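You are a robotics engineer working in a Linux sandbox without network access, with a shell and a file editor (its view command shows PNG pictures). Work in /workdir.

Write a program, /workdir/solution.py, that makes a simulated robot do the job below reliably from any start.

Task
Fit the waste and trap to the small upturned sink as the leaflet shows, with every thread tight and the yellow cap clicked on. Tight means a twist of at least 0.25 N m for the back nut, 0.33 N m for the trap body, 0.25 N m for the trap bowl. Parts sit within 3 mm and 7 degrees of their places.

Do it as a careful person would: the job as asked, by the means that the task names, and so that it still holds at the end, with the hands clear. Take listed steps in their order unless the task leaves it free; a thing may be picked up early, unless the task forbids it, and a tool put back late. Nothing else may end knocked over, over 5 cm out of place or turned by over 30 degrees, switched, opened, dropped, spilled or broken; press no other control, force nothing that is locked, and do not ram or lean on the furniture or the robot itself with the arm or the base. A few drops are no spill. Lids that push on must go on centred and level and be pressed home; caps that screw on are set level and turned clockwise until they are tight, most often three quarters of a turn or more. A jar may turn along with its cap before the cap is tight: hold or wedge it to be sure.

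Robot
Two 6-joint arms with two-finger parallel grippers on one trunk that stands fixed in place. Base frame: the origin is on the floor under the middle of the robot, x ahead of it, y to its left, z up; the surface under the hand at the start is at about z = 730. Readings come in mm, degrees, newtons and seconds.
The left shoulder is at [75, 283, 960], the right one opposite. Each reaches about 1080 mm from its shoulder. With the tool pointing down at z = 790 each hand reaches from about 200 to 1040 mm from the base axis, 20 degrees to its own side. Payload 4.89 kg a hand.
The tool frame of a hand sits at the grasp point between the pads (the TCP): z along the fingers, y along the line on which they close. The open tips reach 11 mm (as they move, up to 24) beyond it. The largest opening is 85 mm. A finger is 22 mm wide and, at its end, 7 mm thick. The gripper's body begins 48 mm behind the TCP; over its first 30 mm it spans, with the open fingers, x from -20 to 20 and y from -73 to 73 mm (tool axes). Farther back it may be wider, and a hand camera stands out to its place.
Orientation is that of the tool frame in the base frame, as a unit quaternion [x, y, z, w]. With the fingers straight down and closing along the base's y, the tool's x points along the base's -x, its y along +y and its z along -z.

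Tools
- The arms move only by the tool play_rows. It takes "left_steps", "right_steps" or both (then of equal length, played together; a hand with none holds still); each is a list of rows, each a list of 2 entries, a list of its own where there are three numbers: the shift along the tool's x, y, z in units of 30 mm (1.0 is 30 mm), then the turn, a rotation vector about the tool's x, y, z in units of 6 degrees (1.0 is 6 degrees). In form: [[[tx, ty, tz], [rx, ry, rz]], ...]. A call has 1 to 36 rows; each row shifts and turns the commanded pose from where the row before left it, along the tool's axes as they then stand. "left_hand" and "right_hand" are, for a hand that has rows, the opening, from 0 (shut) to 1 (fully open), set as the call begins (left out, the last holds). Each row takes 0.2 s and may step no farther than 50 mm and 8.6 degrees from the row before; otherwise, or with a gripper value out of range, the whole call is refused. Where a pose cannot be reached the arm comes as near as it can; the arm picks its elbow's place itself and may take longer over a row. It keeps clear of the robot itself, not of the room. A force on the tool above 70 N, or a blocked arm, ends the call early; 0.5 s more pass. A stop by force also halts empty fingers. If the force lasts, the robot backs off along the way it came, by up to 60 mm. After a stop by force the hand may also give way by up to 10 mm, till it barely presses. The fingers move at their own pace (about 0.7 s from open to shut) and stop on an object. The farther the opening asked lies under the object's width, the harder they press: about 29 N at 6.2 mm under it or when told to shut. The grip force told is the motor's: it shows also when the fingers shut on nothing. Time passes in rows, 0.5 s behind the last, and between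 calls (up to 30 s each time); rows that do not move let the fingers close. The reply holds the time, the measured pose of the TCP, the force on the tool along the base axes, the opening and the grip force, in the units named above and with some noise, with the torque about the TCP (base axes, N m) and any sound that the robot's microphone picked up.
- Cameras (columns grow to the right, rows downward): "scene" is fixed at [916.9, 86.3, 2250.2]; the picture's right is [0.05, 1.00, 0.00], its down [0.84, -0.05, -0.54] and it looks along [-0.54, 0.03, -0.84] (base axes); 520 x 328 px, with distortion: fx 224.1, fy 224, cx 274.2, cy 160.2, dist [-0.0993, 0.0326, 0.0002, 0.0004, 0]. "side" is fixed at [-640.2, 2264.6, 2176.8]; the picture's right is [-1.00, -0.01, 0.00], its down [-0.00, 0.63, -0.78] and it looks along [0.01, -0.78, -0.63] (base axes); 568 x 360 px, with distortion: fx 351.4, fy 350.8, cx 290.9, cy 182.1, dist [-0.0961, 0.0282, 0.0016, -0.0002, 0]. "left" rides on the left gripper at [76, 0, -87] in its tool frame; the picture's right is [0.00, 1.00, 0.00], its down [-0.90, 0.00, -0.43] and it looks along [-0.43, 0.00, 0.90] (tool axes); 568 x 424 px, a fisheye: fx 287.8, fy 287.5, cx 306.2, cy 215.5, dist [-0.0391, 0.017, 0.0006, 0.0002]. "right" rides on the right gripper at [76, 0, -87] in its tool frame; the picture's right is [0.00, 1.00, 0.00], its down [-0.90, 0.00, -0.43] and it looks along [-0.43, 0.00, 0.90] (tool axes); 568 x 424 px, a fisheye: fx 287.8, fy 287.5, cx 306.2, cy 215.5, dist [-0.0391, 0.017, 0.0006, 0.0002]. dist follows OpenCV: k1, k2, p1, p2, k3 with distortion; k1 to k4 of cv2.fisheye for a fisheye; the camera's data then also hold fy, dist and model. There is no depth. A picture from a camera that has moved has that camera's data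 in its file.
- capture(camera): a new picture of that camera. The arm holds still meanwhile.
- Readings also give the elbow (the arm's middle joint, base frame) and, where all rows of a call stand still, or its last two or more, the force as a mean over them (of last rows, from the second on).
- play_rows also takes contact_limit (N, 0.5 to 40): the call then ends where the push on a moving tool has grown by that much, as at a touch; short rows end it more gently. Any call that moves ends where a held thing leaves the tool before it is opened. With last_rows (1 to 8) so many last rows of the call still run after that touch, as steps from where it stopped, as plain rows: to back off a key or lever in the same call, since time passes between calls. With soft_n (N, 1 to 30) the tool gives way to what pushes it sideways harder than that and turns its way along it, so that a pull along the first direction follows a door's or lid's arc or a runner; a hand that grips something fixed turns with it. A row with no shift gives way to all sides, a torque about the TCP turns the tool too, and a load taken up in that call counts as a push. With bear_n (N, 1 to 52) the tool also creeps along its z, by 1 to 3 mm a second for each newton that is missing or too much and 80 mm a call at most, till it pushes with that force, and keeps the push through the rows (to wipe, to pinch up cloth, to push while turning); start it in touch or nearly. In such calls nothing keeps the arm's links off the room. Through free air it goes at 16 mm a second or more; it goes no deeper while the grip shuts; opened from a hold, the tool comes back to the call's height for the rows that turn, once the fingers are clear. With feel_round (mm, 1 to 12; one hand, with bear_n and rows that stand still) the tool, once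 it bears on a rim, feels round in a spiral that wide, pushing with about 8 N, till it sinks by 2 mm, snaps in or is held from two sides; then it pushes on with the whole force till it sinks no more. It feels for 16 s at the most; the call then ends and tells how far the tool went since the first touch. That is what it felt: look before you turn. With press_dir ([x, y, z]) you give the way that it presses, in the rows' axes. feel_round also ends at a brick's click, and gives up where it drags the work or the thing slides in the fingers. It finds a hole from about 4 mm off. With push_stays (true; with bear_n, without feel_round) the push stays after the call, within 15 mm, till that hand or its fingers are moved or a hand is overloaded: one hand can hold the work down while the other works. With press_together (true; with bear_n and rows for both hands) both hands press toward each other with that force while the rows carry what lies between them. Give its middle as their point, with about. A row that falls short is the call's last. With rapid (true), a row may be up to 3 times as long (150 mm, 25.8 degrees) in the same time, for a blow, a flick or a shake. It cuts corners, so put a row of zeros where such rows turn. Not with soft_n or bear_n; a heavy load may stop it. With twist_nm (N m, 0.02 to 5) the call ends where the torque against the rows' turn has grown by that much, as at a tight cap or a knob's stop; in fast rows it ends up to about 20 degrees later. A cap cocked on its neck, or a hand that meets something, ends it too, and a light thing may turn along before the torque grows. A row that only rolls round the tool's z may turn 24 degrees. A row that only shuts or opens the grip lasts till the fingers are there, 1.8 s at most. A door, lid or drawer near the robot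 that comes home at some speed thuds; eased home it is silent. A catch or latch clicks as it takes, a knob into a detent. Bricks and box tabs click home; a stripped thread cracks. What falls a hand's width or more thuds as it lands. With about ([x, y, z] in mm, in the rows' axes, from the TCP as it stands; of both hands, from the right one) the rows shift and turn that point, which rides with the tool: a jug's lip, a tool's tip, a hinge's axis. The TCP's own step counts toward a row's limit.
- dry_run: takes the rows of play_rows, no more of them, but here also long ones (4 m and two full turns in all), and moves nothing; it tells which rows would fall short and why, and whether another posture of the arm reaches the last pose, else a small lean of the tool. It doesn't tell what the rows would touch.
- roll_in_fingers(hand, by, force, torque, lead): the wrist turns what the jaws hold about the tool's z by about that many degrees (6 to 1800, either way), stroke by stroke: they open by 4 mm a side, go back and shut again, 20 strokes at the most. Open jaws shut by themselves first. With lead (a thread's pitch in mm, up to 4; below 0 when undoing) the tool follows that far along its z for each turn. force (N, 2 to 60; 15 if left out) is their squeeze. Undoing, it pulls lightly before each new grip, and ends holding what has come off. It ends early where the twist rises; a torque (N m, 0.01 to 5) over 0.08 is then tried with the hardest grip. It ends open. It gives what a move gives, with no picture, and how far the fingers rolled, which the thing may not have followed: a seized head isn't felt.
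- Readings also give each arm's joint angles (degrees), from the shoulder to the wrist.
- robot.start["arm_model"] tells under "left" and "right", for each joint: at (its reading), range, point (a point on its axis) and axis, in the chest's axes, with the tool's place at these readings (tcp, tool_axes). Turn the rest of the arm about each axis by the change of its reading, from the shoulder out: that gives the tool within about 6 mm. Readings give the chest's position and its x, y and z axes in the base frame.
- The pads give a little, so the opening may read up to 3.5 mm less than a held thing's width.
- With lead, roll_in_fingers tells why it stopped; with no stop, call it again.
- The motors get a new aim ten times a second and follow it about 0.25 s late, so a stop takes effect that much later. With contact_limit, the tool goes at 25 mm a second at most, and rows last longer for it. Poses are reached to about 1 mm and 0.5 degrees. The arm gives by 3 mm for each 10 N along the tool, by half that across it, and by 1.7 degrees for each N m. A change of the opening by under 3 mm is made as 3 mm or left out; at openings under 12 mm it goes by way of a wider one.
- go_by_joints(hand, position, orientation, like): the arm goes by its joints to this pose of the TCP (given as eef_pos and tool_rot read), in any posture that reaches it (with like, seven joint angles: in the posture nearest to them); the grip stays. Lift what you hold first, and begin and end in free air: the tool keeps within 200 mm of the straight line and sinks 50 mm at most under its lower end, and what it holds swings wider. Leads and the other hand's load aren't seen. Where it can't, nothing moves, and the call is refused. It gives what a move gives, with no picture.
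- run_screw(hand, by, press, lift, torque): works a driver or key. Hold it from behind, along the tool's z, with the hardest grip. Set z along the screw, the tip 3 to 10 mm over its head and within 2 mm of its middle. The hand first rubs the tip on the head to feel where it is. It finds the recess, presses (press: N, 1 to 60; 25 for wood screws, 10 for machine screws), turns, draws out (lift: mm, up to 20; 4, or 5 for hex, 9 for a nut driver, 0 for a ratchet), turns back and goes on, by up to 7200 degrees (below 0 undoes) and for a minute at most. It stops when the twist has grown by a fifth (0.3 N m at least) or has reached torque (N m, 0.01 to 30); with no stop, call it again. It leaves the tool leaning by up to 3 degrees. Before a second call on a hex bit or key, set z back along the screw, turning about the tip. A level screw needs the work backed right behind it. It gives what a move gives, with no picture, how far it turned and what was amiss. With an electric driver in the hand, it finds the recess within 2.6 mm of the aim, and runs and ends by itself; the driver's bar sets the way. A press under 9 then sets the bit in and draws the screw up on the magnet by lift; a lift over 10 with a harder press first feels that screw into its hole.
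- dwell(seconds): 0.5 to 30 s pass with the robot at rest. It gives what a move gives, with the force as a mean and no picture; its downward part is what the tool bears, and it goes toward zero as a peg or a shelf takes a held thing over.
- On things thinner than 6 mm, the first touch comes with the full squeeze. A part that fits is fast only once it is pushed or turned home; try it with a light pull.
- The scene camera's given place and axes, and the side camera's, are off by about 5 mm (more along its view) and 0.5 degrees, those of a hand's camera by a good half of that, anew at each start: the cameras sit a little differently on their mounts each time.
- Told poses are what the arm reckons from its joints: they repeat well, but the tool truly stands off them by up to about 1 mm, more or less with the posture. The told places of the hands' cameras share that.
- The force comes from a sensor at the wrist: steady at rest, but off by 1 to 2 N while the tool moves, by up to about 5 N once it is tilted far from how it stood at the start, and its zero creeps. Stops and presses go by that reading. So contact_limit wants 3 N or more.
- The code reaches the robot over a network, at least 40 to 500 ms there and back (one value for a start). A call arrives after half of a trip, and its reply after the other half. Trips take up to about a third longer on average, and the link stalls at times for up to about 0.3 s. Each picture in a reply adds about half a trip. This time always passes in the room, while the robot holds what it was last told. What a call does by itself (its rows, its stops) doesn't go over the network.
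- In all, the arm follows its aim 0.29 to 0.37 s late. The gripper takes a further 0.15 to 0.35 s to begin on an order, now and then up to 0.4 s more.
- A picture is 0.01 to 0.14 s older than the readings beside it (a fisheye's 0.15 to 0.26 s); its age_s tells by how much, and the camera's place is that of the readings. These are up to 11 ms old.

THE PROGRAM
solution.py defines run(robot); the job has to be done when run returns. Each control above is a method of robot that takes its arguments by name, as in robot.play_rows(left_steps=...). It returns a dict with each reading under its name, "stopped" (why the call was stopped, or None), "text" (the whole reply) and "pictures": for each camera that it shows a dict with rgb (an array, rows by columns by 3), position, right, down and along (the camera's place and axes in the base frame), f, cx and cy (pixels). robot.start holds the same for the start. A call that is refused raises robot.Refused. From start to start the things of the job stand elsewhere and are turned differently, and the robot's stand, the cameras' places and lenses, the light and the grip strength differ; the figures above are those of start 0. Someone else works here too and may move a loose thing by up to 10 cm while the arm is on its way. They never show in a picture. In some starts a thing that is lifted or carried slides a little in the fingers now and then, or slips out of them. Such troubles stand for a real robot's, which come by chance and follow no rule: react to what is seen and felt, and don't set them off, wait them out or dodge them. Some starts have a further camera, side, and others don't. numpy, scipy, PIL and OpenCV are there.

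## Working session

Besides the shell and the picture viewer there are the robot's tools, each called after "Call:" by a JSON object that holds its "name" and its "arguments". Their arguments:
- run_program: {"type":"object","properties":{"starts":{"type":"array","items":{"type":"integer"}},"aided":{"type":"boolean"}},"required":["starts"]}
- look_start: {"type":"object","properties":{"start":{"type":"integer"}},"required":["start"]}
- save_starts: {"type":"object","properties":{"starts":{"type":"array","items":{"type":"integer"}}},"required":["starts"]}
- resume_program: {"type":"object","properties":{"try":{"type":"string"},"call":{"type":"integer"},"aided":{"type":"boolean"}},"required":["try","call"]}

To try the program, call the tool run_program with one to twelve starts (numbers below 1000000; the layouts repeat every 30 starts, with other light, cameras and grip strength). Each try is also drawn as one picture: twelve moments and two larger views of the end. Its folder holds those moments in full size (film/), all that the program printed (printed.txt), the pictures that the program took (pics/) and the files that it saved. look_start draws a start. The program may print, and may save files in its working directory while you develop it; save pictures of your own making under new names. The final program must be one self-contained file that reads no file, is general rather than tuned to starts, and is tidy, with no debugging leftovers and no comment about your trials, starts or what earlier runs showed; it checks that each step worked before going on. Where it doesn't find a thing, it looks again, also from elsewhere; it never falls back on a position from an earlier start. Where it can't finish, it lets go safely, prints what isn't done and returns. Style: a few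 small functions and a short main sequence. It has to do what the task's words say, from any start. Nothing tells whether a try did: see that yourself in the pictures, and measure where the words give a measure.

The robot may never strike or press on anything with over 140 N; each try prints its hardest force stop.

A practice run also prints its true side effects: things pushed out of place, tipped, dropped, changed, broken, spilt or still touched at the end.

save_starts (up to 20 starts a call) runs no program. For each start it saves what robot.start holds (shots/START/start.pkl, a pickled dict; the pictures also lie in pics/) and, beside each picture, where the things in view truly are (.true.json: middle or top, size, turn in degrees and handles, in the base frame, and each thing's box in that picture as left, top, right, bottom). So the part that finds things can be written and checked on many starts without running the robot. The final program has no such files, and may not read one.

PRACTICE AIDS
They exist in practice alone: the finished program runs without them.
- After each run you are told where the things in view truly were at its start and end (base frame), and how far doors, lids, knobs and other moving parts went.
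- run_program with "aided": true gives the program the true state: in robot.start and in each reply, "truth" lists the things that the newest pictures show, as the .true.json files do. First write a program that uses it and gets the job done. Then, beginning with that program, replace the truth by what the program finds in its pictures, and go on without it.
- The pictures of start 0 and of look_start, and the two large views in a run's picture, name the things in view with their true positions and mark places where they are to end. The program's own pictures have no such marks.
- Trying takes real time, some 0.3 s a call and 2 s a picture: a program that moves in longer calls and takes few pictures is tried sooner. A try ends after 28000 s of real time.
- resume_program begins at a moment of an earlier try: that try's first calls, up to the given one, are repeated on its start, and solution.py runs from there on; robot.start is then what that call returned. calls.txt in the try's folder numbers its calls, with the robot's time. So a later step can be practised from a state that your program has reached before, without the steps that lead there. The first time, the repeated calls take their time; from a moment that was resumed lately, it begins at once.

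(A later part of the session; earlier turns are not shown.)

```bash
cd /workdir && cat src/g_hold.py src/h_work.py
```

```text
# ---------------------------------------------------------------- choosing a grip

@dataclass
class Grip:
    tool: np.ndarray  # the TCP in the frame of the part
    width: float
    opening: float
    spin: float = 0  # the side of the part from which a slanted hand comes
    end: int = 0  # 180 where it comes from the part's lower end


def straight_grips(part):
    """Grips along the axis from above, with their costs."""
    width = part.across(part.tips)
    for spin, short, spare in product(range(0, 360, 15), (0, 1.5, 3), (15, 8)):
        askew = 0 if part.round else abs(math.sin(math.radians(spin)))
        if askew < 0.6:
            tool = hand_down(Z * (part.tips + short + fingertip(width)), spin)
            yield 4 * askew + short / 2, Grip(tool, width, width + spare)


def slanted_grips(part):
    """Grips on an end of the part with the hand at a slant to its axis, so that it can be tipped over; with costs."""
    heights = part.shape.skin[:, 2]
    ends = (0, 180) if part.reversible or tilt_of(part.pose) > 115 else (0,)
    for end, depth, pitch, spin, roll, spare in product(ends, (22, 13, 7), (45, 35, 55), range(0, 360, 15), (0, 180), (13, 8)):
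        top = -heights.min() if end else heights.max()
        width, sine, cosine = part.across(-top if end else top), math.sin(math.radians(pitch)), math.cos(math.radians(pitch))
        tips = [-np.clip(width / 2 - 1.5 - 11 * cosine, 0, 11 * sine), 0, top - min(depth, np.ptp(heights) - 1.5) + 11 * sine]
        tool = turn(X, end) @ turn(Z, spin) @ shift(tips) @ turn(Y, pitch) @ hand_down(Z * fingertip(width), roll)
        yield (22 - depth) / 5 + abs(pitch - 45) / 10, Grip(tool, width, width + spare, spin, end)


def way_out(tool):
    """The steepest way in which the open fingers slide off what they hold."""
    return unit(Z - tool[2, 1] * tool[:3, 1])


def room_for(bench, part, pose, grip):
    """The least gap round the hand, on its way in, at a part that has this pose."""
    tool = pose @ grip.tool
    gap = bench.gap(moved(tool, hand_points(round(grip.width))), part)
    for back in (0, 15, 35) if gap > 0 else ():
        hand = moved(tool, hand_points(round(grip.opening))) + way_out(tool) * back
        gap = min(gap, bench.gap(hand, part), part.shape.distance(moved(inv(pose), hand)).min() + 1)
    return min(gap, bench.arm_gap(tool)) if gap > 0 else gap


def roomiest(options, room, plenty, count=1):
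    """The best of (cost, option) pairs by the room that they leave, up to plenty, less their cost."""
    rated = []
    for cost, option in sorted(options, key=lambda pair: pair[0]):
        if sum(score >= plenty - cost for score, _ in rated) >= count:
            break
        gap = room(option)
        if gap > 0.5:
            rated.append((min(gap, plenty) - cost, option))
    return [option for _, option in ranked(rated)[:count]]


def best_grips(bench, part, grips, count):
    """The grips that can be taken where the part lies, with an upright hand preferred."""
    def room(grip):
        shut = part.shape.distance(moved(grip.tool, hand_points(math.ceil(grip.width)))).min()
        return room_for(bench, part, part.pose, grip) if shut > -1.5 else shut

    options = []
    for cost, grip in grips:
        tool = part.pose @ grip.tool
        if tool[2, 2] < -0.45 and abs(tool[2, 1]) < 0.6:
            options.append((cost + 5 * abs(tool[2, 1]) + 3 * tool[2, 2] + 0.3 * tool[0, 0], grip))
    return roomiest(options, room, 7, count)


def winding_cost(arm, tool):
    """Less for a pose from which the wrist can turn farther clockwise."""
    joints = arm.solve(tool)
    return 0 if joints is None else -arm.winding(joints) / 30


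def seat_goals(bench, part, grip):
    """The poses in which the part may be set on the work, with their costs."""
    entry = raised(bench.seat(part), part.entry)
    for yaw in range(0, 360, 15) if part.round else [11 if part.torque else 0]:
        goal = entry @ turn(Z, yaw)
        tool = goal @ grip.tool
        yield winding_cost(bench.arm, tool) if part.torque else 0.3 * tool[0, 0], goal


def table_goals(bench, part, grip):
    """Poses at free and level spots: upright, or on its side where the part is held by its lower end; with costs."""
    corners = [bench.origin + (x, y * bench.arm.outward, 0) for x, y in ((-130, 140), (130, 380))]
    spots = lattice(np.min(corners, 0), np.max(corners, 0), 20).reshape(-1, 3)
    spots[:, 2] = bench.level(spots)
    rim = (part.shape.outer[0] + 8) * np.r_[np.eye(3)[:2], -np.eye(3)[:2]]
    free = ranked((min(bench.gap(spot[None] + 25 * Z, part), 70) - norm(spot - part.pose[:3, 3]) / 15, spot)
                  for spot in spots if np.all(bench.level(spot + rim) == spot[2]))
    rest = turn(Y, 90 if grip.end and not part.reversible else 0) @ turn(Z, -grip.spin) @ turn(X, -grip.end)
    rest = raised(rest, -moved(rest, part.shape.skin)[:, 2].min())
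    for (score, spot), yaw in product(free[:12:2], range(0, 360, 30)):
        goal = shift(spot) @ turn(Z, yaw) @ rest
        if rest[2, 3] < 37 and bench.gap(moved(raised(goal, 6), part.shape.skin), part) > 12:
            yield -score / 5 + 2 * abs(rotation_vector(goal @ inv(part.pose))[2]) / 180, goal


def plan(bench, part, grips, goals):
    """A grip and a goal that both leave room for the hand, or None."""
    for grip in best_grips(bench, part, grips, 6):
        for goal in roomiest(goals(bench, part, grip), lambda goal: room_for(bench, part, raised(goal, 4), grip), 7):
            return grip, goal
    return None


# ---------------------------------------------------------------- handling

def take_hold(bench, part, grip, check=True):
    """Close the fingers on a part, after a last look that it is still there."""
    arm, tool = bench.arm, part.pose @ grip.tool
    above = shift(way_out(tool) * 40) @ tool
    go(bench, above, grip.opening)
    if check and grade(part, part.pose, [arm.look()], bench.others(part, tool[:3, 3], 200)) < 0.12:
        raise Trouble("the %s is no longer there" % part.name)
    arm.reach(line(arm.aim, above))
    if arm.touch(tool, 6):
        raise Trouble("the fingers met something at the %s" % part.name)
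    if part is bench.trap_seal:
        gather(bench, part, grip)
    else:
        arm.stay(part.shut)
    if not part.shut + 1 < arm.width < grip.width + 3:
        raise Trouble("the fingers missed the %s" % part.name)


def gather(bench, part, grip):
    """Squeeze a limp ring flat, which alone makes it hold: first up off its stand, then with the tips at one height."""
    arm = bench.arm
    tips = arm.aim @ shift(Z * fingertip(grip.width))
    at = lambda width: tips @ shift(-Z * fingertip(width))
    arm.follow([at(grip.width - 6)], grip.width - 6)
    for _ in range(5):
        if bench.gap(moved(at(part.shut), hand_points(part.shut)), part) < 0.7:
            tips = raised(tips, 1.7)
            arm.follow([at(grip.width - 6)])
    for width in np.linspace(grip.width - 6, part.shut, 5)[1:]:
        arm.follow([at(width)], width)
    part.pose = tips @ shift(-2 * Z) @ DOWN
    grip.tool = inv(part.pose) @ arm.aim


def let_go(bench, opening):
    arm = bench.arm
    arm.load = None
    arm.stay(opening)
    arm.reach(line(arm.aim, shift(way_out(arm.aim) * 40) @ arm.aim, 20))


def pick_up(bench, part, grip):
    arm = bench.arm
    take_hold(bench, part, grip)
    arm.load, part.turned, part.fast = part, 0, False
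    arm.reach(line(arm.aim, shift(way_out(arm.aim) * 25) @ arm.aim, 10))
    part.pose = arm.pose @ inv(grip.tool)


def in_hand(bench, part):
    """The TCP in the frame of the held part, as a picture shows it: the part may have slid."""
    arm = bench.arm
    if not part.soft:
        views = [arm.look()]
        others = bench.others(part, part.pose[:3, 3], 0)
        part.pose = fit(part.shape, part.pose, views, (1.5, 0.1, 1.5, 0.2, 3, 2), (6, 4, 3, 2, 2), others, arm.pose)
    return inv(part.pose) @ arm.pose


def lower(bench, part, goal, rise):
    """Bring the held part down on a pose from so high over it, and tell how far short it stopped."""
    arm = bench.arm
    go(bench, raised(goal, rise) @ inv(part.pose) @ arm.pose)
    tool = goal @ in_hand(bench, part)
    held = inv(tool) @ goal
    arm.reach(line(arm.aim, raised(tool, rise)))
    arm.touch(raised(tool, -2.5))
    part.pose = arm.pose @ held
    return (arm.pose - tool)[2, 3]


def set_down(bench, part, grip, goal):
    lower(bench, part, goal, 15)
    let_go(bench, grip.opening)


def insert(bench, part, grip, goal):
    """Set the held part on the work; start its thread, or click it on."""
    arm, centre = bench.arm, goal[:3, 3]
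    work = np.vstack([moved(other.pose, other.shape.skin) for other in bench.others(part, centre, 130)])
    mouth = work[norm((work - centre)[:, :2], axis=1) < part.shape.outer[0] + 4, 2].max()
    rise = max(mouth - moved(goal, part.shape.skin)[:, 2].min(), 0) + 14
    short = lower(bench, part, goal, rise)
    held = inv(arm.pose) @ part.pose
    if short > 3.5 and not part.soft:
        arm.stay(rows=2, bear_n=8, feel_round=4)
    if part.torque:
        arm.stay(rows=2, bear_n=8)
        part.turned = min(arm.winding(arm.joints), 120)
        arm.twist(part.turned, bear_n=8, twist_nm=0.3)
    if part is bench.cap:
        arm.heard = ""
        arm.stay(rows=4, bear_n=20)
        part.fast = "snap" in arm.heard
    if part.torque or not part.press or short > 3.5:
        arm.stay(rows=2, bear_n=1)
    part.pose = bench.seat(part) if part.soft else arm.pose @ held
    let_go(bench, grip.opening)


def bring(bench, part):
    """Take a part to its seat, or first stand it up at a free spot."""
    for arm in arms_for(bench, part.pose[:3, 3]):
        employ(bench, arm)
        for grips, goals, put in ((straight_grips, seat_goals, insert), (slanted_grips, table_goals, set_down)):
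            chosen = plan(bench, part, grips(part), goals)
            if chosen:
                pick_up(bench, part, chosen[0])
                return put(bench, part, *chosen)
    raise Trouble("there is no room to take the %s" % part.name)


def stroke(arm, part, zero):
    """Turn the held part as far as the wrist goes: briskly, then in small steps near the end of its three turns."""
    brisk = min(arm.winding(arm.joints) - 2, 1040 - part.turned)
    if brisk > 0:
        part.turned = 1040 if arm.twist(brisk, bear_n=8, twist_nm=0.3) else part.turned + brisk
    while part.turned >= 1040 and not part.fast and arm.winding(arm.joints) > 5:
        arm.twist(2.5 if arm.torque - zero > 0.13 else 5, bear_n=24)
        part.fast = arm.torque - zero > part.torque


def screw(bench, part):
    """Run a started thread down, stroke by stroke, and tighten it."""
    arm, centre = bench.arm, bench.seat(part)[:2, 3]
    for _ in range(10):
        part.pose = shift([*centre, part.pose[2, 3]]) @ turn(Z, heading(part.pose))
        grips = [(cost + winding_cost(arm, part.pose @ grip.tool), grip) for cost, grip in straight_grips(part) if cost < 0.1]
        grip = next(iter(best_grips(bench, part, grips, 1)), None)
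        if grip is None:
            raise Trouble("there is no room to turn the %s" % part.name)
        zero = arm.torque
        take_hold(bench, part, grip, check=False)
        held = inv(arm.pose) @ part.pose
        stroke(arm, part, zero)
        arm.stay(rows=2, bear_n=1)
        part.pose = arm.pose @ held
        let_go(bench, grip.opening)
        centre = part.pose[:2, 3]
        if part.fast:
            return


def press(bench, part):
    """Push a part home with the fingertips, from two sides crosswise."""
    arm, seat = bench.arm, bench.seat(part)
    top = part.shape.skin[:, 2].max() + fingertip(part.press)
    grips = [(abs(wrapped(spin + SPOUT)) / 100, Grip(hand_down(Z * top, spin), part.press, part.press)) for spin in range(0, 360, 60)]
    arm.heard = ""
    for grip in roomiest(grips, lambda grip: bench.gap(moved(raised(seat, 4) @ grip.tool, hand_points(part.press)), part), 1, 3):
        tool = seat @ grip.tool
        go(bench, raised(tool, (part.pose - seat)[2, 3] + 15), part.press)
        arm.touch(raised(tool, -2))
        arm.stay(rows=3, bear_n=5 if part.press else 20)
        arm.reach(line(arm.aim, raised(arm.aim, 15), 8))
    part.pose, part.fast = seat, bool(part.press) or "snap" in arm.heard


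def is_home(bench, part):
    aside, above, tilt, askew = bench.misfit(part)
    return aside < 2.5 and abs(above) < 2.5 and tilt < 6 and abs(askew) < 5 and (part.fast or bool(part.press))


def recover(bench):
    """Open the working hand and lift it clear."""
    arm = bench.arm
    if arm.load:
        arm.load.pose = np.array(arm.load.pose)
        arm.load.pose[:3, 3] = np.r_[arm.pose[:2, 3], bench.level(arm.pose[:3, 3]) + 10]
    let_go(bench, arm.width + 12)


def install(bench, part):
    """Work on a part until the pictures show it home."""
    trouble = "the %s would not go home" % part.name
    for _ in range(9):
        try:
            locate(bench, part)
            if is_home(bench, part):
                return
            if not bench.carries(part) or abs(bench.misfit(part)[3]) > 5 and not part.torque:
                bring(bench, part)
            elif part.torque and part.fast:
                break
            elif part.torque:
                screw(bench, part)
            else:
                press(bench, part)
        except Trouble as error:
            trouble = str(error)
            recover(bench)
    raise Trouble(trouble)


def run(robot):
    bench = Bench(robot)
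    waiting = list(bench.parts)
    try:
        take_stock(bench)
        while waiting:
            install(bench, waiting[0])
            waiting.pop(0)
    except Trouble as error:
        print("Not fitted: %s (%s)." % (", ".join(part.name for part in waiting), error))
    park(bench, bench.arm)
```

```bash
cd /workdir && cat src/c_view.py src/f_find.py
```

```text
# ---------------------------------------------------------------- pictures

def sample(image, pixels):
    """The image's values at an array of (column, row) places."""
    if not pixels.size:
        return np.zeros(pixels.shape[:-1] + image.shape[2:])
    flat = pixels.reshape(len(pixels), -1, 2).astype(np.float32)
    values = cv2.remap(image, flat, None, cv2.INTER_LINEAR, borderMode=cv2.BORDER_REPLICATE)
    return values.reshape(pixels.shape[:-1] + image.shape[2:])


class View:
    """A picture of a hand's camera, with the pixels that the gripper leaves free."""

    def __init__(self, picture, hand, width, mount):
        self.lens, self.hand = picture, hand
        self.told = shift(picture["position"])
        self.told[:3, :3] = np.transpose([picture["right"], picture["down"], picture["along"]])
        self.remount(mount)
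        rgb = picture["rgb"].astype(np.float32)
        rows, columns = np.indices(rgb.shape[:2])
        free = (np.hypot(columns - picture["cx"], rows - picture["cy"]) < 1.01 * picture["f"]).astype(np.uint8)
        free[[0, -1]] = free[:, [0, -1]] = 0
        for block in hand_blocks(width)[:-3]:
            edges = (block[:, None, None] + block[:, None] * np.array([0, 1, 2])[:, None]) / np.array([1, 2, 3])[:, None]
            pixels = self.project(moved(hand, edges.reshape(-1, 3)))
            cv2.fillConvexPoly(free, cv2.convexHull(pixels.astype(np.int32)), 0)
        self.free = cv2.erode(free, np.ones((7, 7), np.uint8)).astype(np.float32)
        self.image = cv2.GaussianBlur(rgb, (0, 0), 0.7) / white_of(rgb[self.free > 0])
        slope = norm(self.image[:, 2:] - self.image[:, :-2], axis=2)
        self.grain = np.percentile(slope[self.free[:, 1:-1] > 0], 35) + 0.004
        logs = np.log(cv2.GaussianBlur(self.image, (0, 0), 0.8) + 0.03)
        self.colours = np.dstack([logs.mean(2), logs[..., 0] - logs[..., 1], logs[..., 2] - logs[..., 1]])
        self.strokes, self.likes = self.stroke_map(), {}

    def stroke_map(self):
        """Thin edges as cosine and sine of twice their normal's angle, then the free pixels and the edges' strength."""
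        across, down = (cv2.Sobel(self.image, -1, k, 1 - k) / 4 for k in (1, 0))
        doubled = np.dstack([(across ** 2 - down ** 2).sum(2), 2 * (across * down).sum(2)])
        doubled = cv2.GaussianBlur(doubled, (0, 0), 0.8)
        slope = np.sqrt(norm(doubled, axis=2))
        rise = np.maximum(slope - cv2.GaussianBlur(slope, (0, 0), 2.5) - 0.2 * self.grain, 0) ** 2
        strength = (rise / (rise + (0.6 * self.grain) ** 2) * self.free)[..., None]
        return cv2.GaussianBlur(np.dstack([unit(doubled) * strength, self.free, strength]).astype(np.float32), (0, 0), 1.7)

    def remount(self, mount):
        self.camera = self.told @ mount
        self.eye = self.camera[:3, 3]

    def project(self, points):
        x, y, z = (self.camera[:3, :3].T @ (points.reshape(-1, 3) - self.eye).T).astype(np.float32)
        lens, aside = self.lens, np.sqrt(x * x + y * y) + 1e-6
        angle = np.arctan2(aside, z)
        scale = angle * np.polyval(np.float32([*lens["dist"][::-1], 1]), np.minimum(angle, 1.3) ** 2) / aside
        pixels = np.stack([x * scale * lens["f"] + lens["cx"], y * scale * lens["fy"] + lens["cy"]], -1)
        return pixels.reshape(*points.shape[:-1], 2)

    def shows(self, points, pixels, others, skin=1.0):
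        seen = sample(self.free, pixels) > 0.9
        for other in others:
            back = inv(other.pose)
            seen &= ~other.shape.hides(moved(back, points), moved(back, self.eye), skin)
        return seen

    def likeness(self, part):
        """How much each pixel looks like the part's colour, from 0 to 1."""
        if part.colour not in self.likes:
            tint = norm(part.colour[1:])
            off = abs(self.colours - np.float32(part.colour))
            off[..., 0] = np.maximum(off[..., 0] - (0.6 if tint > 0.2 else 0.3), 0)
            self.likes[part.colour] = np.exp(-0.5 * off ** 2 @ np.float32([0.2, 0.15 + 0.12 * tint, 0.17 + 0.12 * tint]) ** -2)
        return self.likes[part.colour]

    def outline(self, shape, pose, others=()):
        """The shape's edges that show in this picture: points, pixels and normals in the picture."""
        points, tangents = shape.outline(moved(inv(pose), self.eye))
        points, tangents = moved(pose, points), tangents @ pose[:3, :3].T
        pixels = self.project(points)
        seen = np.flatnonzero(self.shows(points, pixels, others))
        cell = 0.85 * shape.spacing * self.lens["f"] / norm(pose[:3, 3] - self.eye)
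        seen = seen[np.unique(pixels[seen] // cell @ (1, 4096), return_index=True)[1]]
        normals = unit(self.project(points + tangents / 2) - pixels)[:, ::-1] * (1, -1)
        return points[seen], pixels[seen], normals[seen]

    def edges(self, pixels, normals, reach):
        """For each pixel, how far along its normal the likeliest edge lies, and how clear it is (0 to 1)."""
        steps = np.arange(-reach - 4, reach + 4.1, 0.5)
        line = pixels[:, None] + steps[:, None] * normals[:, None]
        along = normals[:, None, ::-1] * (1, -1)
        profile = sum(sample(self.image, line + side * along) for side in (-1.7, 0, 1.7)) / 3
        slope = norm(profile[:, 4:] - profile[:, :-4], axis=2)
        before, ridge, after = slope[:, 5:-7], slope[:, 6:-6], slope[:, 7:-5]
        rise = np.maximum(ridge - np.minimum(slope[:, :-12], slope[:, 12:]), 0) ** 2
        clear = rise / (rise + (2 * self.grain) ** 2) * ((ridge >= before) & (ridge > after))
        best = np.arange(len(pixels)), np.argmax(clear * rise ** 0.15 * np.exp(-2 * (steps[8:-8] / reach) ** 2), axis=1)
        fine = (after - before)[best] / np.maximum((2 * ridge - before - after)[best], 1e-6) / 4
        return steps[8:-8][best[1]] + np.clip(fine, -0.25, 0.25), clear[best]

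    def measure(self, shape, pose, reach, others=()):
        """Edge points, how each one's pixel moves with it, its miss in pixels, and its weight."""
        points, pixels, normals = self.outline(shape, pose, others)
        miss, clear = self.edges(pixels, normals, reach)
        pull = ((self.project(points[:, None] + np.eye(3) / 10) - pixels[:, None]) * normals[:, None]).sum(-1) * 10
        return points, pull, miss, clear / (1 + (3 * miss / reach) ** 2)


def white_of(colours):
    """The colour of the grey surfaces, which are the brighter of the least tinted pixels."""
    colours = colours[::7]
    tint = (colours.max(1) - colours.min(1)) / (colours.max(1) + 1)
    plain = colours[(tint < 0.33) & (colours[:, 1] > 0.5 * np.percentile(colours[:, 1], 90))]
    return np.median(plain if len(plain) > 100 else colours, axis=0) + 1


def fit(shape, pose, views, slack=(10, 10, 10, 20, 20, 20), reaches=(8, 6, 4, 3, 2, 2), others=(), frame=DOWN):
    """Move a shape until its edges lie on those of the pictures; slack is how far it may be off in the frame's axes."""
    axes = np.kron(np.eye(2), frame[:3, :3])
    change, stiffness = np.zeros(6), axes / np.square(slack) @ axes.T
    for reach in reaches:
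        points, pull, miss, weight = map(np.concatenate, zip(*(view.measure(shape, pose, reach, others) for view in views)))
        jacobian = np.hstack([pull, np.radians(cross(points - pose[:3, 3], pull))])
        weighted = jacobian.T * weight / reach ** 2
        step = np.linalg.solve(weighted @ jacobian + stiffness, weighted @ miss - stiffness @ change)
        change += step
        pose = shift(step[:3]) @ turn(step[3:], 1, pose[:3, 3]) @ pose
    return pose


def calibrate(shape, pose, views):
    """The camera's true seat on its mount, and the shape's pose, from several views of an upright shape."""
    mount, change = np.eye(4), np.zeros(9)
    stiffness = np.diag(1 / np.square([30, 30, 30, 3, 3, 3, 0.3, 0.3, 0.3]))
    for reach in (14, 10, 8, 6, 4, 3, 2, 2, 2):
        matrix, vector = stiffness.copy(), -stiffness @ change
        for view in views:
            points, pull, miss, weight = view.measure(shape, pose, reach)
            axes = view.camera[:3, :3]
            jacobian = np.hstack([pull, -pull @ axes, -np.radians(cross(points - view.eye, pull)) @ axes])
            weighted = jacobian.T * weight / reach ** 2
            matrix, vector = matrix + weighted @ jacobian, vector + weighted @ miss
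        step = np.linalg.solve(matrix, vector)
        change += step
        pose, mount = shift(step[:3]) @ pose, mount @ shift(step[3:6]) @ turn(step[6:], 1)
        for view in views:
            view.remount(mount)
    return mount, pose


# ---------------------------------------------------------------- finding

STEP = 3.0


def grade(part, pose, views, others=()):
    """How well a pose explains the pictures, from 0 to 1: by edges in all directions, and by colour."""
    core, likes, shown, due = moved(pose, part.shape.core), [], 0, 12
    for view in views:
        _, pixels, normals = view.outline(part.shape, pose, others)
        miss, clear = view.edges(pixels, normals, 3)
        shown += math.sqrt(abs(np.linalg.det(normals.T * (clear / (1 + miss ** 2)) @ normals)))
        due += math.sqrt(abs(np.linalg.det(normals.T @ normals)))
        pixels = view.project(core)
        likes += list(sample(view.likeness(part), pixels)[view.shows(core, pixels, others)])
    likes = sorted(likes)[len(likes) // 4:]
    return shown / due * math.sqrt(sum(likes) / (len(likes) + 2))


def resting_turns(part):
    """Poses over the origin in which the part rests on the plane z = 0."""
    for tilt in part.rests:
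        spins = (0,) if part.round or tilt % 180 == 0 else (-90, 90)
        full = 180 if part.reversible and part.round else 360
        yaws = (0,) if part.round and tilt % 180 == 0 else range(0, full, 12 if part.shape.radius > 30 else 30)
        for yaw, spin in product(yaws, spins):
            pose = turn(Z, yaw) @ turn(Y, tilt) @ turn(Z, spin)
            yield shift(-Z * moved(pose, part.shape.skin)[:, 2].min()) @ pose


def lattice(low, high, step=STEP):
    xs, ys = np.meshgrid(*(np.arange(a, b + step / 2, step) for a, b in zip(low[:2], high[:2])), indexing="ij")
    return np.dstack([xs, ys, 0 * xs])


def likely_spots(part, views, places, others, count):
    """The places of a lattice round which most curved edges of the part's colour show."""
    points = (places + Z * min(part.shape.length[0] / 2, 25)).reshape(-1, 3)
    size = 2 * round(min(part.shape.radius + 4, 42) / STEP) + 1
    disc = cv2.getStructuringElement(cv2.MORPH_ELLIPSE, (size, size)).astype(float)
    total, seen = 0, 0.3 * disc.sum()
    for view in views:
        pixels = view.project(points)
        like = view.likeness(part)
        strokes = view.strokes * cv2.dilate(cv2.blur(like, (3, 3)), np.ones((7, 7)))[..., None]
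        shown = view.shows(points, pixels, others, skin=-4)
        layers = np.c_[sample(strokes, pixels), sample(like, pixels), shown] * shown[:, None]
        sums = cv2.filter2D(layers.reshape(*places.shape[:2], -1), -1, disc, borderType=cv2.BORDER_CONSTANT)
        curved = sums[..., 3] - norm(sums[..., :2], axis=2)
        total = total + (curved + 0.02 * sums[..., 4]) * np.sqrt(abs(sums[..., 4]) / disc.sum())
        seen = seen + sums[..., 5]
    heat = cv2.GaussianBlur(total / seen, (0, 0), size / 6)
    spots, floor = [], 0.2 * heat.max()
    while len(spots) < count and heat.max() > floor:
        spots.append(places[np.unravel_index(heat.argmax(), heat.shape)])
        heat[norm((places - spots[-1])[..., :2], axis=2) < 36] = 0
    return spots


def best_shift(part, pose, shifts, views, others):
    """The shift of a pose that lays its outline best on the pictures' edges: its score and the pose."""
    edges, likes, seen = 0, 0, 20
    for view in views:
        points, _, normals = (values[::2] for values in view.outline(part.shape, pose, others))
        strokes = sample(view.strokes, view.project(points + shifts[:, None]))
        edges = edges + strokes[..., 0] @ (normals ** 2 @ (1, -1)) + strokes[..., 1] @ (2 * normals.prod(1))
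        core = moved(pose, part.shape.core[::1 + len(part.shape.core) // 16])
        likes = likes + sample(view.likeness(part), view.project(core + shifts[:, None])).mean(1) * strokes[..., 2].sum(1)
        seen = seen + strokes[..., 2].sum(1)
    scores = edges / seen * np.sqrt(likes / seen)
    return scores.max(), shift(shifts[scores.argmax()]) @ pose


def settle(part, pose, views, level, others, leans):
    """Fit a pose and the best of its leaning neighbours; the graded poses that are possible."""
    shifts = np.array(list(product(range(-9, 10, 3), range(-9, 10, 3), range(-9, 13, 3))), float)
    tipped = [turn(turn(Z, yaw + lean)[:3, 0], lean, pose[:3, 3]) @ pose for lean in leans for yaw in range(0, 360, 45)]
    starts = [start for _, start in ranked(best_shift(part, one, shifts, views, others) for one in tipped)[:3]]
    fitted = [fit(part.shape, start, views, others=others) for start in [pose] + starts]
    return [(grade(part, one, views, others), one) for one in fitted if plausible(part, one, level, others)]


def search(part, views, spots, level, others):
    """Graded poses of the part near the spots, the best first: tried lying flat, then leaning, then turned over."""
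    flat = []
    for spot in spots:
        shifts = lattice([-27] * 2, [27] * 2).reshape(-1, 3)
        shifts[:, 2] = level(spot + shifts) - spot[2]
        rough = ranked(best_shift(part, shift(spot) @ rest, shifts, views, others) for rest in resting_turns(part))
        kinds = [round(pose[2, 2], 1) for _, pose in rough]
        flat += [(grade(part, fit(part.shape, pose, views, others=others), views, others), pose)
                 for k, (_, pose) in enumerate(rough) if k < 4 or kinds[k] not in kinds[:k]]
    flat = ranked(flat)[:10]
    found = [entry for score, pose in flat if score > 0.3 * flat[0][0]
             for entry in settle(part, pose, views, level, others, (16, 30))]
    for change in (turn(X, 180), turn(Z, 180), np.eye(4)) if found else ():
        found += settle(part, ranked(found)[0][1] @ change, views, level, others, (9,))
    return ranked(found)


def polish(part, pose, views, others):
    """Fit again from close by, since an edge can be taken for its neighbour."""
    starts = [shift(step) @ pose for step in np.r_[np.eye(3), -np.eye(3)] * 2.5]
    fitted = [pose] + [fit(part.shape, start, views, reaches=(3, 3, 2, 2), others=others) for start in starts]
    return ranked((grade(part, one, views, others), one) for one in fitted)[0]


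def plausible(part, pose, level, others):
    """Whether the part would neither float nor sink into something."""
    skin = moved(pose, part.shape.skin)
    gap = (skin[:, 2] - level(skin)).min()
    nearest = min(other.shape.distance(moved(inv(other.pose), np.r_[skin, moved(pose, part.shape.core)])).min() for other in others)
    return gap > -10 and min(gap, nearest + 8) < 14 and nearest > -3.2


# ---------------------------------------------------------------- looking for things

SURE, DOUBTFUL = 0.55, 0.36  # grades that need no second look, and that are just believed at close range
STATIONS = ((0, 275), (0, -275), (130, 0), (-130, 0), (0, 450), (0, -400))


def spot_sink(bench, point):
    """The rough pose of the sink: a brass tail amid a white basin, seen from high over a point."""
    go(bench, hand_down(point + (-30, 0, 320), 0), 85)
    view = bench.arm.look()
    places = (lattice(point - 280, point + 280, 4) + Z * point[2]).reshape(-1, 1, 3)
    ring = np.array([turn(Z, yaw)[:3, 0] for yaw in range(0, 360, 30)])
    tail = sample(view.likeness(bench.sink), view.project(places + np.r_[18 * ring - 3 * Z, 18 * ring - 40 * Z]))
    basin = sample(view.likeness(bench.stands), view.project(places + np.r_[60 * ring, 80 * ring] + BASIN * Z))
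    return shift(places[np.argmax(tail.mean(1) * basin.mean(1) ** 2), 0])


def measure_sink(bench, rough):
    """The pose of the sink as the working arm sees it, or None. This also shows how the arm's camera sits."""
    top = rough[:3, 3]
    views = views_round(bench, top, (25, 0, 75), (-120, -40, 40, 120))
    views += views_round(bench, top, (25, 0, 75), (-130, -60, 60, 130), lean=30)
    views += views_round(bench, top, (0, 0, 160), (-90, 30))
    shifts = np.array(list(product(range(-24, 25, 3), range(-24, 25, 3), range(-6, 7, 3))), float)
    mount, pose = calibrate(SINK, best_shift(bench.sink, rough, shifts, views, ())[1], views)
    if len(views) < 5 or grade(bench.sink, pose, views) < DOUBTFUL:
        return None
    bench.arm.mount = mount
    return pose


def take_stock(bench):
    """Find the sink, let both arms agree on its place, and note where the parts lie."""
    left, right = bench.arms
    park(bench, right)
    bench.arm = left
    for step in ((0, 0, 0), (60, 120, 0), (60, -120, 0)):
        bench.sink.pose = bench.stands.pose = spot_sink(bench, AHEAD + step)
        pose = measure_sink(bench, bench.sink.pose)
        if pose is not None:
            break
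    else:
        raise Trouble("the sink was not found")
    bench.sink.pose = bench.stands.pose = pose
    plainest_last = lambda part: (not norm(part.colour[1:]) > 0.2, -part.shape.outer[0], -part.shape.radius)
    survey(bench, STATIONS[0], sorted(bench.parts[:5], key=plainest_last))
    employ(bench, right)
    seen = measure_sink(bench, pose)
    if seen is None:
        raise Trouble("the right arm did not see the sink")
    right.bias = (seen - pose)[:3, 3]
    right.aim = right.pose = shift(-right.bias) @ right.pose
    survey(bench, STATIONS[1], sorted(bench.parts[5:], key=plainest_last))


def survey(bench, station, parts):
    """Look over a stretch of the table for parts; what is not plain is looked at more closely."""
    centre = bench.origin + (*station, BOARD)
    employ(bench, arms_for(bench, centre)[0])
    views = views_round(bench, centre, (-10, 0, 260), (-90, 0, 90))
    places = lattice(bench.origin + (-185, station[1] - 280, 0), bench.origin + (210, station[1] + 280, 0))
    places[..., 2] = bench.level(places)
    for part in parts if views else ():
        others = bench.others(part)
        found = search(part, views, likely_spots(part, views, places, others, 8), bench.level, others)
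        for _ in range(3):
            if not found or found[0][0] < 0.15:
                break
            score, part.pose = found[0]
            if score > SURE or examine(bench, part):
                break
            found = [entry for entry in found if norm((entry[1] - found[0][1])[:3, 3]) > 30]


def examine(bench, part):
    """Look closely where a part is thought to be. Its pose is then exact, or None."""
    centre = part.pose[:3, 3]
    employ(bench, arms_for(bench, centre)[0])
    views, others = views_round(bench, centre), bench.others(part, centre, 200)
    found = ranked(settle(part, part.pose, views, bench.level, others, (9,))) if views else []
    if views and not (bench.carries(part) and found and found[0][0] > DOUBTFUL):
        found = ranked(found + search(part, views, [np.r_[centre[:2], bench.level(centre)]], bench.level, others))
    score, pose = polish(part, found[0][1], views, others) if found else (0, None)
    part.pose = at_rest(bench, part, pose, views, others) if score > DOUBTFUL else None
    for other in bench.others(part, centre, 150)[1:] if views else ():
        if not bench.carries(other):
            beside = bench.others(other, centre, 200)
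            score, pose = ranked(settle(other, other.pose, views, bench.level, beside, ()) + [(0, None)])[0]
            other.pose = pose if score > DOUBTFUL else other.pose
    if bench.carries(part):
        follow_work(bench, part, views)
    return part.pose is not None


def follow_work(bench, newest, views):
    """The sink is light and slides a little: put it, with what it carries, where the pictures show it."""
    work = [bench.sink] + [part for part in bench.parts if bench.carries(part)]
    guide = bench.body if bench.body.turned and bench.body in work else bench.sink
    for thing in (guide, bench.collar):
        if thing in work:
            beside = [other for other in work if other is not thing]
            pose = fit(thing.shape, thing.pose, views, (2, 2, 0.001, 0.001, 0.001, 4), (6, 4, 3, 2, 2), beside)
            step = shift((pose - bench.sink.pose)[:3, 3] * (1, 1, 0) * (thing is guide))
            for other in work:
                other.pose = other.pose if other is newest else step @ other.pose
            thing.pose = bench.sink.pose if thing is bench.sink else pose


def at_rest(bench, part, pose, views, others):
    """The pose right side up where that is all one, and quite flat where the part looks to stand flat on something."""
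    if part.reversible and tilt_of(pose) > 90:
        pose = pose @ turn(X, 180)
    centre, options = pose[:3, 3], [(0.8 * grade(part, pose, views, others), pose)]
    flat = aligning(pose[:3, 2], Z * np.sign(pose[2, 2]), centre) @ pose
    on_stand = norm((STANDS.base + bench.origin - centre)[:, :2], axis=1).min() < 12
    for level in bench.origin[2] + np.array([STAND, STAND + 4]) if on_stand else [bench.level(centre)]:
        gap = moved(flat, part.shape.skin)[:, 2].min() - level
        if angle_between(pose[:3, 2], flat[:3, 2]) < 8 and abs(gap) < 4.5:
            resting = fit(part.shape, raised(flat, -gap), views, (3, 3, 0.001, 0.001, 0.001, 5), (3, 2, 2), others)
            options.append((grade(part, resting, views, others), resting))
    return ranked(options)[0][1]


def locate(bench, part):
    """Find a part: where it was last, or else anywhere on the table."""
    if part.pose is not None and examine(bench, part):
        return
    for station in STATIONS if bench.arm.outward > 0 else np.multiply(STATIONS, (1, -1)):
        survey(bench, station, [part])
        if part.pose is not None and examine(bench, part):
            return
    raise Trouble("the %s was not found" % part.name)
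```

```bash
cd /workdir && cat mk.sh lg.sh dev/wrap.py dev/base.py dev/x1.py; ls dev data runs | head -150
```

```text
#!/bin/bash
# mk.sh [verbosity] [run call steps]: build the development version
cd /workdir; cat src/*.py dev/wrap.py > solution.py; echo "_VERB = ${1:-0}" >> solution.py
python3 - "$2" "$3" "${4:-10}" >> solution.py <<'P'
import sys,pickle
r,c,n=sys.argv[1:]
if not r: print('_RESUME = None')
else:
    S=pickle.load(open(f'runs/{r}/states.pkl','rb'))
    if int(c) not in S: print('states at',{k:pickle.loads(v)['k'] for k,v in S.items()},file=sys.stderr)
    print('_RESUME =',repr(S[int(c)])); print('_STEPS =',n)
P
python3 -c "import ast;ast.parse(open('solution.py').read())"
#!/bin/bash
# lg.sh start [pattern]: the newest log of a start
d=$(ls -d /workdir/runs/*_start$1 | tail -1); sed "s/'//g; s/^\[\([0-9]*\) [0-9]*\]/\1/; s/-0\.0/0/g; s/0\.0\([,)]\)/0\1/g" $d/log.txt | grep -E "${2:-.}" | cut -c1-${3:-170}


# ======== development logging (not part of the final program)
import time as _time, pickle as _pickle, traceback as _tb
_LOG = open('log.txt', 'w'); _T0 = _time.time(); _S = dict(truth={}, t=0, n=0, views=[], calls=0)
_NAME = {'lower washer': 'rubber washer', 'upper washer': 'rubber washer', 'yellow cap': 'blanking cap', 'sink': 'small upturned sink'}
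_OFF = {'overflow collar': 15.5, 'trap body': -2.7}
def _log(*a): print('[%d %.0f]' % (_S['calls'], _time.time() - _T0), *a, file=_LOG, flush=True)
def _f(v, d=1): return '(' + ','.join('%.*f' % (d, x) for x in np.ravel(v)) + ')'
def _note(reply):
    if isinstance(reply, dict):
        got = {}
        for t in reply.get('truth') or []: got.setdefault(t['name'], []).append(t)
        _S['truth'].update(got)
def _cmp(part, pose=None):
    pose = part.pose if pose is None else pose
    if pose is None: return 'NONE'
    name = _NAME.get(part.name, part.name); c = moved(pose, X * _OFF.get(name, 0))
    s = '%s t%.0f' % (_f(pose[:3, 3] - _S['bench'].origin), tilt_of(pose)) + ('' if part.round else ' y%.0f' % heading(pose))
    T = _S['truth'].get(name)
    if T:
        t = min(T, key=lambda t: norm(c - t['centre'])); e = c - t['centre']
        s += ' err%s tt%d' % (_f(e), t['tilt']) + ('' if part.round else ' ty%.0f' % t['yaw'])
    return s
class _Robot:
    def __init__(s, r): s.r = r; s.start = r.start; s.Refused = r.Refused; _note(r.start)
    def play_rows(s, **k):
        rep = s.r.play_rows(**k); _S['calls'] += 1; _note(rep); _S['last'] = rep
        side = 'left' if 'left_steps' in k else 'right'
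        opt = {a: b for a, b in k.items() if not a.endswith('_steps') and not a.endswith('_hand')}
        heard = [l for l in rep['text'].splitlines() if 'heard' in l]
        if _VERB > 1 and len(k[side + '_steps']) < 3 or _VERB and opt or heard or 'feel_round' in k or (rep['stopped'] and 'asked' not in rep['stopped']):
            _log('      ', opt, len(k[side + '_steps']), _f(np.array(rep[side + '_eef_pos']) - _S['bench'].origin - _S['bench'].arm.bias), 'F', _f(rep[side + '_ft_force']), 'Tz', rep[side + '_ft_torque'][2], 'w', rep[side + '_grip_width'], 'q7', rep[side + '_joint angles'][6], (rep['stopped'] or '')[:200 if 'feel_round' in k else 40], heard or '')
        return rep
    def capture(s, **k):
        rep = s.r.capture(**k); _S['calls'] += 1; _note(rep); return rep
def _hook(name, before=None, after=None):
    f = globals()[name]
    def g(*a, **k):
        if before: before(*a, **k)
        try: r = f(*a, **k)
        except Trouble as e:
            if not getattr(e, 'seen', 0): e.seen = 1; _log('!! TROUBLE in', name, e)
            raise
        if after: after(r, *a, **k)
        return r
    globals()[name] = g
_look = Arm.look
def _look2(arm):
    v = _look(arm); _S['n'] += 1; v.n = _S['n']
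    b = _S['bench']
    _S['views'].append(dict(n=v.n, call=_S['calls'], lens={k: x for k, x in v.lens.items() if k != 'rgb'}, jpg=cv2.imencode('.png', v.lens['rgb'])[1], pose=arm.pose, w=arm.width, mount=arm.mount, side=arm.side,
        sink=b.sink.pose, parts={p.name: p.pose for p in b.parts}, truth=dict(_S['truth'])))
    return v
Arm.look = _look2
_init = Bench.__init__
def _init2(b, r): _S['bench'] = b; _init(b, r)
Bench.__init__ = _init2
_hook('polish', after=lambda r, *a: _S.update(score=r[0]))
_hook('search', after=lambda r, part, views, spots, *a: len(spots) > 1 and _log('  survey', part.name, 'v%d' % views[0].n, '%.2f %s' % (r[0][0], _cmp(part, r[0][1])) if r else 'none'))
_hook('examine', before=lambda *a: _S.update(score=0), after=lambda r, b, p: _log('examine', p.name, 'v%d' % _S['n'], '%.2f' % _S['score'], _cmp(p), 'mis' + _f(b.misfit(p)) if r and b.carries(p) else ''))
_hook('calibrate', after=lambda r, sh, pose, views: _log('cal', len(views), 'start', _f((pose - r[1])[:3, 3]), _f(r[1][:3, 3]), 'mount', _f(r[0][:3, 3]), 'grade %.2f' % grade(_S['bench'].sink, r[1], views), [t['centre'] for t in _S['truth'].get('small upturned sink', [])]))
def _plan(r, b, p, grips, goals):
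    if r is None: _log('  plan', goals.__name__, 'none'); return
    g, goal = r; t = p.pose @ g.tool; u = goal @ g.tool
    _log('  plan', goals.__name__, 'open %.0f room %.1f tilt %.0f yaw %.0f -> %s tilt %.0f yaw %.0f room %.1f' % (g.opening, room_for(b, p, p.pose, g), 180 - tilt_of(t), heading(t @ DOWN), _f(goal[:3, 3] - b.origin, 0), 180 - tilt_of(u), heading(u @ DOWN), room_for(b, p, raised(goal, 4), g)))
_hook('plan', after=_plan)
_hook('pick_up', after=lambda r, b, p, g: _log('  picked w', b.arm.width, _cmp(p)))
_hook('in_hand', before=lambda b, p: _S.update(was=p.pose), after=lambda r, b, p: _log('  in hand v%d w' % _S['n'], b.arm.width, 'slid', _f(b.arm.pose[:3, :3].T @ (p.pose - _S['was'])[:3, 3]), _f(b.arm.pose[:3, :3].T @ rotation_vector(p.pose @ inv(_S['was']))), _cmp(p)))
_hook('lower', after=lambda r, b, p, *a: _log('  lowered short %.1f' % r, _cmp(p)))
_tw = Arm.twist
def _tw2(a, angle, **k):
    r = _tw(a, angle, **k); _S['tq'] = _S.get('tq', []) + [(angle, a.torque)]; return r
Arm.twist = _tw2
_hook('insert', before=lambda *a: _S.update(tq=[]))
_hook('screw', after=lambda r, b, p: _log('  screwed', p.fast, 'total %.0f' % sum(a for a, t in _S['tq']), [t for a, t in _S['tq'][-7:]], 'Tz %.2f' % _S.get('peak', 0), _cmp(p)), before=lambda *a: _S.update(peak=0))
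_hook('follow_work', before=lambda b, *a: _S.update(sk=b.sink.pose), after=lambda r, b, *a: _log('  work moved', _f((b.sink.pose - _S['sk'])[:2, 3]), 'err', _f((b.sink.pose[:3, 3] - _S['truth']['small upturned sink'][0]['centre'])[:2]) + ' sinkyaw %.0f' % _S['truth']['small upturned sink'][0]['yaw'] if _S['truth'] else '', 'collar %.1f' % heading(b.collar.pose) + (' true %.0f' % _S['truth']['overflow collar'][0]['yaw'] if _S['truth'] else '') if b.carries(b.collar) else ''))
_hook('press', after=lambda r, b, p: _log('  pressed', p.fast, _cmp(p)))
_read = Arm.read
def _read2(arm, reply): _read(arm, reply); _S['peak'] = max(_S.get('peak', 0), arm.torque)
Arm.read = _read2
for _n in ('take_hold', 'bring', 'locate', 'go', 'let_go', 'insert', 'take_stock'): _hook(_n)
_hook('install', after=lambda r, b, p: _log('== DONE', p.name))
_STATES = {}
def _snap(b, part):
    _STATES[_S['calls']] = _pickle.dumps(dict(model=_S['start'], sink=b.sink.pose, stands=b.stands.pose, arm=b.arms.index(b.arm), k=b.parts.index(part),
        arms=[(a.mount, a.bias) for a in b.arms], parts=[(p.pose, p.turned, p.fast) for p in b.parts], calls=_S['calls']))
_hook('locate', before=_snap)
_run = run
def _resume(robot):
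    global take_stock, install
    st = _pickle.loads(_RESUME); still = [[[0, 0, 0], [0, 0, 0]]]
    r = _Robot(robot); _S['calls'] = st['calls'] + 1
    r.start = dict(robot.play_rows(left_steps=still, right_steps=still), **st['model']); _S['start'] = st['model']; _note(r.start)
    def take_stock(b):
        b.sink.pose, b.stands.pose, b.arm = st['sink'], st['stands'], b.arms[st['arm']]
        for a, (m, bias) in zip(b.arms, st['arms']): a.mount, a.bias = m, bias; a.read(r.start); a.aim = a.pose
        for p, v in zip(b.parts, st['parts']): p.pose, p.turned, p.fast = v
    inst = install
    def install(b, p):
        if st['k'] <= b.parts.index(p) <= st['k'] + _STEPS - 1: inst(b, p)
    _run(r)
def run(robot):
    try:
        if _RESUME: _resume(robot)
        else:
            _S['start'] = {k: robot.start[k] for k in ('arm_model', 'chest position')}
            _run(_Robot(robot))
    except Exception: _log(_tb.format_exc())
    _log('END robot time', _S.get('last', {}).get('time_s'))
    _pickle.dump(_S['views'], open('views.pkl', 'wb')); _pickle.dump(_STATES, open('states.pkl', 'wb'))
import numpy as np, cv2, json, pickle, math
from scipy.spatial.transform import Rotation as Rot

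def rotz(d): return Rot.from_euler('z', d, degrees=True).as_matrix()
def roty(d): return Rot.from_euler('y', d, degrees=True).as_matrix()
def rotx(d): return Rot.from_euler('x', d, degrees=True).as_matrix()
DOWN = np.diag([-1., 1., -1.])

class Arm:
    def __init__(s, robot, side, st):
        s.r, s.side, s.st = robot, side, st
        s.sync()
    def sync(s): s.cp, s.cR = s.p, s.R
    def upd(s, rep):
        s.st.update(rep); return rep
    @property
    def p(s): return np.array(s.st[s.side + '_eef_pos'], float)
    @property
    def R(s): return Rot.from_quat(s.st[s.side + '_tool_rot']).as_matrix()
    @property
    def F(s): return np.array(s.st[s.side + '_ft_force'], float)
    @property
    def T(s): return np.array(s.st[s.side + '_ft_torque'], float)
    @property
    def w(s): return s.st[s.side + '_grip_width']
    @property
    def q(s): return s.st[s.side + '_joint angles']
    def rows(s, p0, R0, p1, R1, step=40., turn=8.):
        rv = Rot.from_matrix(R0.T @ R1).as_rotvec()
        n = max(1, math.ceil(max(np.linalg.norm(p1 - p0) / step, np.degrees(np.linalg.norm(rv)) / turn)))
        out = []
        for i in range(n):
            Ri = R0 @ Rot.from_rotvec(rv * i / n).as_matrix()
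            out.append([list(map(float, Ri.T @ (p1 - p0) / n / 30)), list(map(float, np.degrees(rv) / n / 6))])
        return out
    def play(s, rows, hand=None, **kw):
        rep = None
        for i in range(0, len(rows), 36):
            k = dict(kw); k[s.side + '_steps'] = rows[i:i + 36]
            if hand is not None and i == 0: k[s.side + '_hand'] = float(np.clip(hand / 85., 0, 1))
            rep = s.upd(s.r.play_rows(**k))
            if rep['stopped']: print('  stopped:', rep['stopped'][:90]); s.sync(); break
            for t, r in rows[i:i + 36]:
                s.cp = s.cp + s.cR @ np.array(t, float) * 30
                s.cR = s.cR @ Rot.from_rotvec(np.radians(np.array(r, float) * 6)).as_matrix()
            if 'bear_n' in kw or 'soft_n' in kw: s.sync()
        return rep
    def go(s, p=None, R=None, hand=None, step=40., turn=8., **kw):
        p = s.cp if p is None else np.array(p, float)
        R = s.cR if R is None else R
        return s.play(s.rows(s.cp, s.cR, p, R, step, turn), hand, **kw)
    def roll(s, deg, per=12., dz=0., **kw):
        n = max(1, math.ceil(abs(deg) / per))
        return s.play([[[0, 0, dz / n / 30], [0, 0, deg / n / 6]]] * n, **kw)
    def still(s, n=2, hand=None, **kw):
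        return s.play([[[0, 0, 0], [0, 0, 0]]] * n, hand, **kw)
    def pic(s, name=None):
        rep = s.upd(s.r.capture(camera=s.side))
        pic = rep['pictures'][s.side]
        if name:
            pickle.dump(dict(pic=pic, p=s.p, R=s.R, truth=rep.get('truth'), w=s.w), open(name + '.pkl', 'wb'))
        return pic
    def cam_to(s, c, R, **kw):
        return s.go(np.array(c, float) - R @ np.array([76, 0, -87.]), R, **kw)

def truth(rep, name):
    t = rep.get('truth')
    if isinstance(t, dict): t = t.get('things', t)
    return [x for x in t if x['name'] == name]

CAM = np.array([-0.43, 0, 0.9]); CAM /= np.linalg.norm(CAM)
def tip(w): return math.sqrt(57.1**2 - (w / 2 - 4.9)**2) - 33.3
def show(A, tag, *names):
    t = A.st.get('truth') or []
    s = '; '.join(f"{x['name'].split()[-1]} {[int(v) for v in x['centre']]} y{x['yaw']:.0f} t{x['tilt']}" for x in t if x['name'] in names)
    print(f"[{A.st['time_s']:.0f}] {tag}: p{A.p.tolist()} w{A.w} g{A.st[A.side+'_grasp_force']} F{A.F.tolist()} T{A.T.tolist()} q7 {A.q[6]} | {s}")
def extra(rep):
    keys = ('time_s', 'head pan', 'left_', 'right_', 'chest', 'left j', 'right j')
    for l in rep['text'].split('\n'):
        if not l.startswith(keys + ('stopped in',)): print('    >', l)
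def view(A, c, dist, tilt, yaw=0, name=None):
    Rt = rotz(yaw) @ roty(25.5 - tilt) @ DOWN
    A.cam_to(np.array(c) - Rt @ CAM * dist, Rt); A.still(2)
    if name: return A.pic(name)

import builtins
_LOG = open('log.txt', 'w')
def print(*a, **k): builtins.print(*a, file=_LOG, flush=True, **k)

def precise(A, p, R=None, n=2):
    A.go(p, R)
    for i in range(n):
        e = A.p - A.cp
        A.cp = A.cp + 0.7 * e
        A.cR = Rot.from_rotvec(0.7 * Rot.from_matrix(A.R @ A.cR.T).as_rotvec()).as_matrix() @ A.cR
        if np.linalg.norm(e) < 0.35: break
        A.go(p, R)
def run(robot):
    st = dict(robot.start); R = Arm(robot, 'right', st)
    def ring():
        R.pic(); t = truth(st, 'trap seal')[0]; return t
    def say(tag):
        t = ring(); print(f"{st['time_s']:.1f} {tag}: tips {R.p[2]-tip(R.w):.1f} w {R.w} g {st['right_grasp_force']} Fz {R.F[2]} ring {t['centre']} t{t['tilt']}")
    c = np.array([520, -300, 0.]); Rt = rotz(30) @ DOWN
    R.go(c + [0, 0, 900], Rt)
    for cmd in (57, 56, 55, 53.5):
        t = ring()
        if abs(t['centre'][2] - 751.5) > 1.1: print('not on stand', t['centre']); break
        precise(R, c + [0, 0, 790], Rt); R.still(1, hand=70)
        R.go(c + [0, 0, 741.5 + tip(56)], step=15); print('--- cmd', cmd)
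        R.still(1, hand=cmd); say('closed'); R.still(3); say('wait')
        R.go(R.cp + [0, 0, 14], step=7); say('up')
        for i in range(3):
            R.upd(robot.dwell(seconds=2)); say('dwell')
        R.go(c + [0, 0, 741.5 + tip(56)], step=4, contact_limit=4); R.still(1, hand=70); say('back')
data:
0.pkl
2.pkl
31.pkl
33.pkl
34.pkl
35.pkl
37.pkl
38.pkl
39.pkl
43.pkl
44.pkl
54.pkl
56.pkl
57.pkl
cal.pkl
found.pkl

dev:
base.py
collect.py
e1.py
e10.py
e11.py
e12.py
e13.py
e14.py
e15.py
e16.py
e17.py
e2.py
e3.py
e4.py
e5.py
e6.py
e7.py
e8.py
e9.py
geo.py
lib.py
mkstate.py
sheet.py
show.py
t_cal.py
t_cal2.py
t_dbg.py
t_dims.py
t_dims2.py
t_false.py
t_heat.py
t_parts.py
t_search.py
t_spot.py
t_v2.py
t_view.py
wrap.py
x1.py

runs:
002_start1
004_start7
005_start9
006_start11
007_start11
008_start11
009_start11
010_start11
010_start3
010_start5
010_start8
011_start11
012_start11
013_start11
014_start11
015_start11
016_start11
017_start11
018_start11
019_start11
020_start11
021_start11
022_start11
023_start11
024_start11
025_start11
026_start11
027_start11
028_start11
029_start0
029_start2
030_start0
030_start2
031_start31
031_start33
031_start34
031_start35
031_start37
031_start38
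031_start39
031_start43
031_start44
031_start54
031_start56
031_start57
032_start0
032_start11
033_start11
034_start0
034_start11
034_start20
035_start11
036_start11
```

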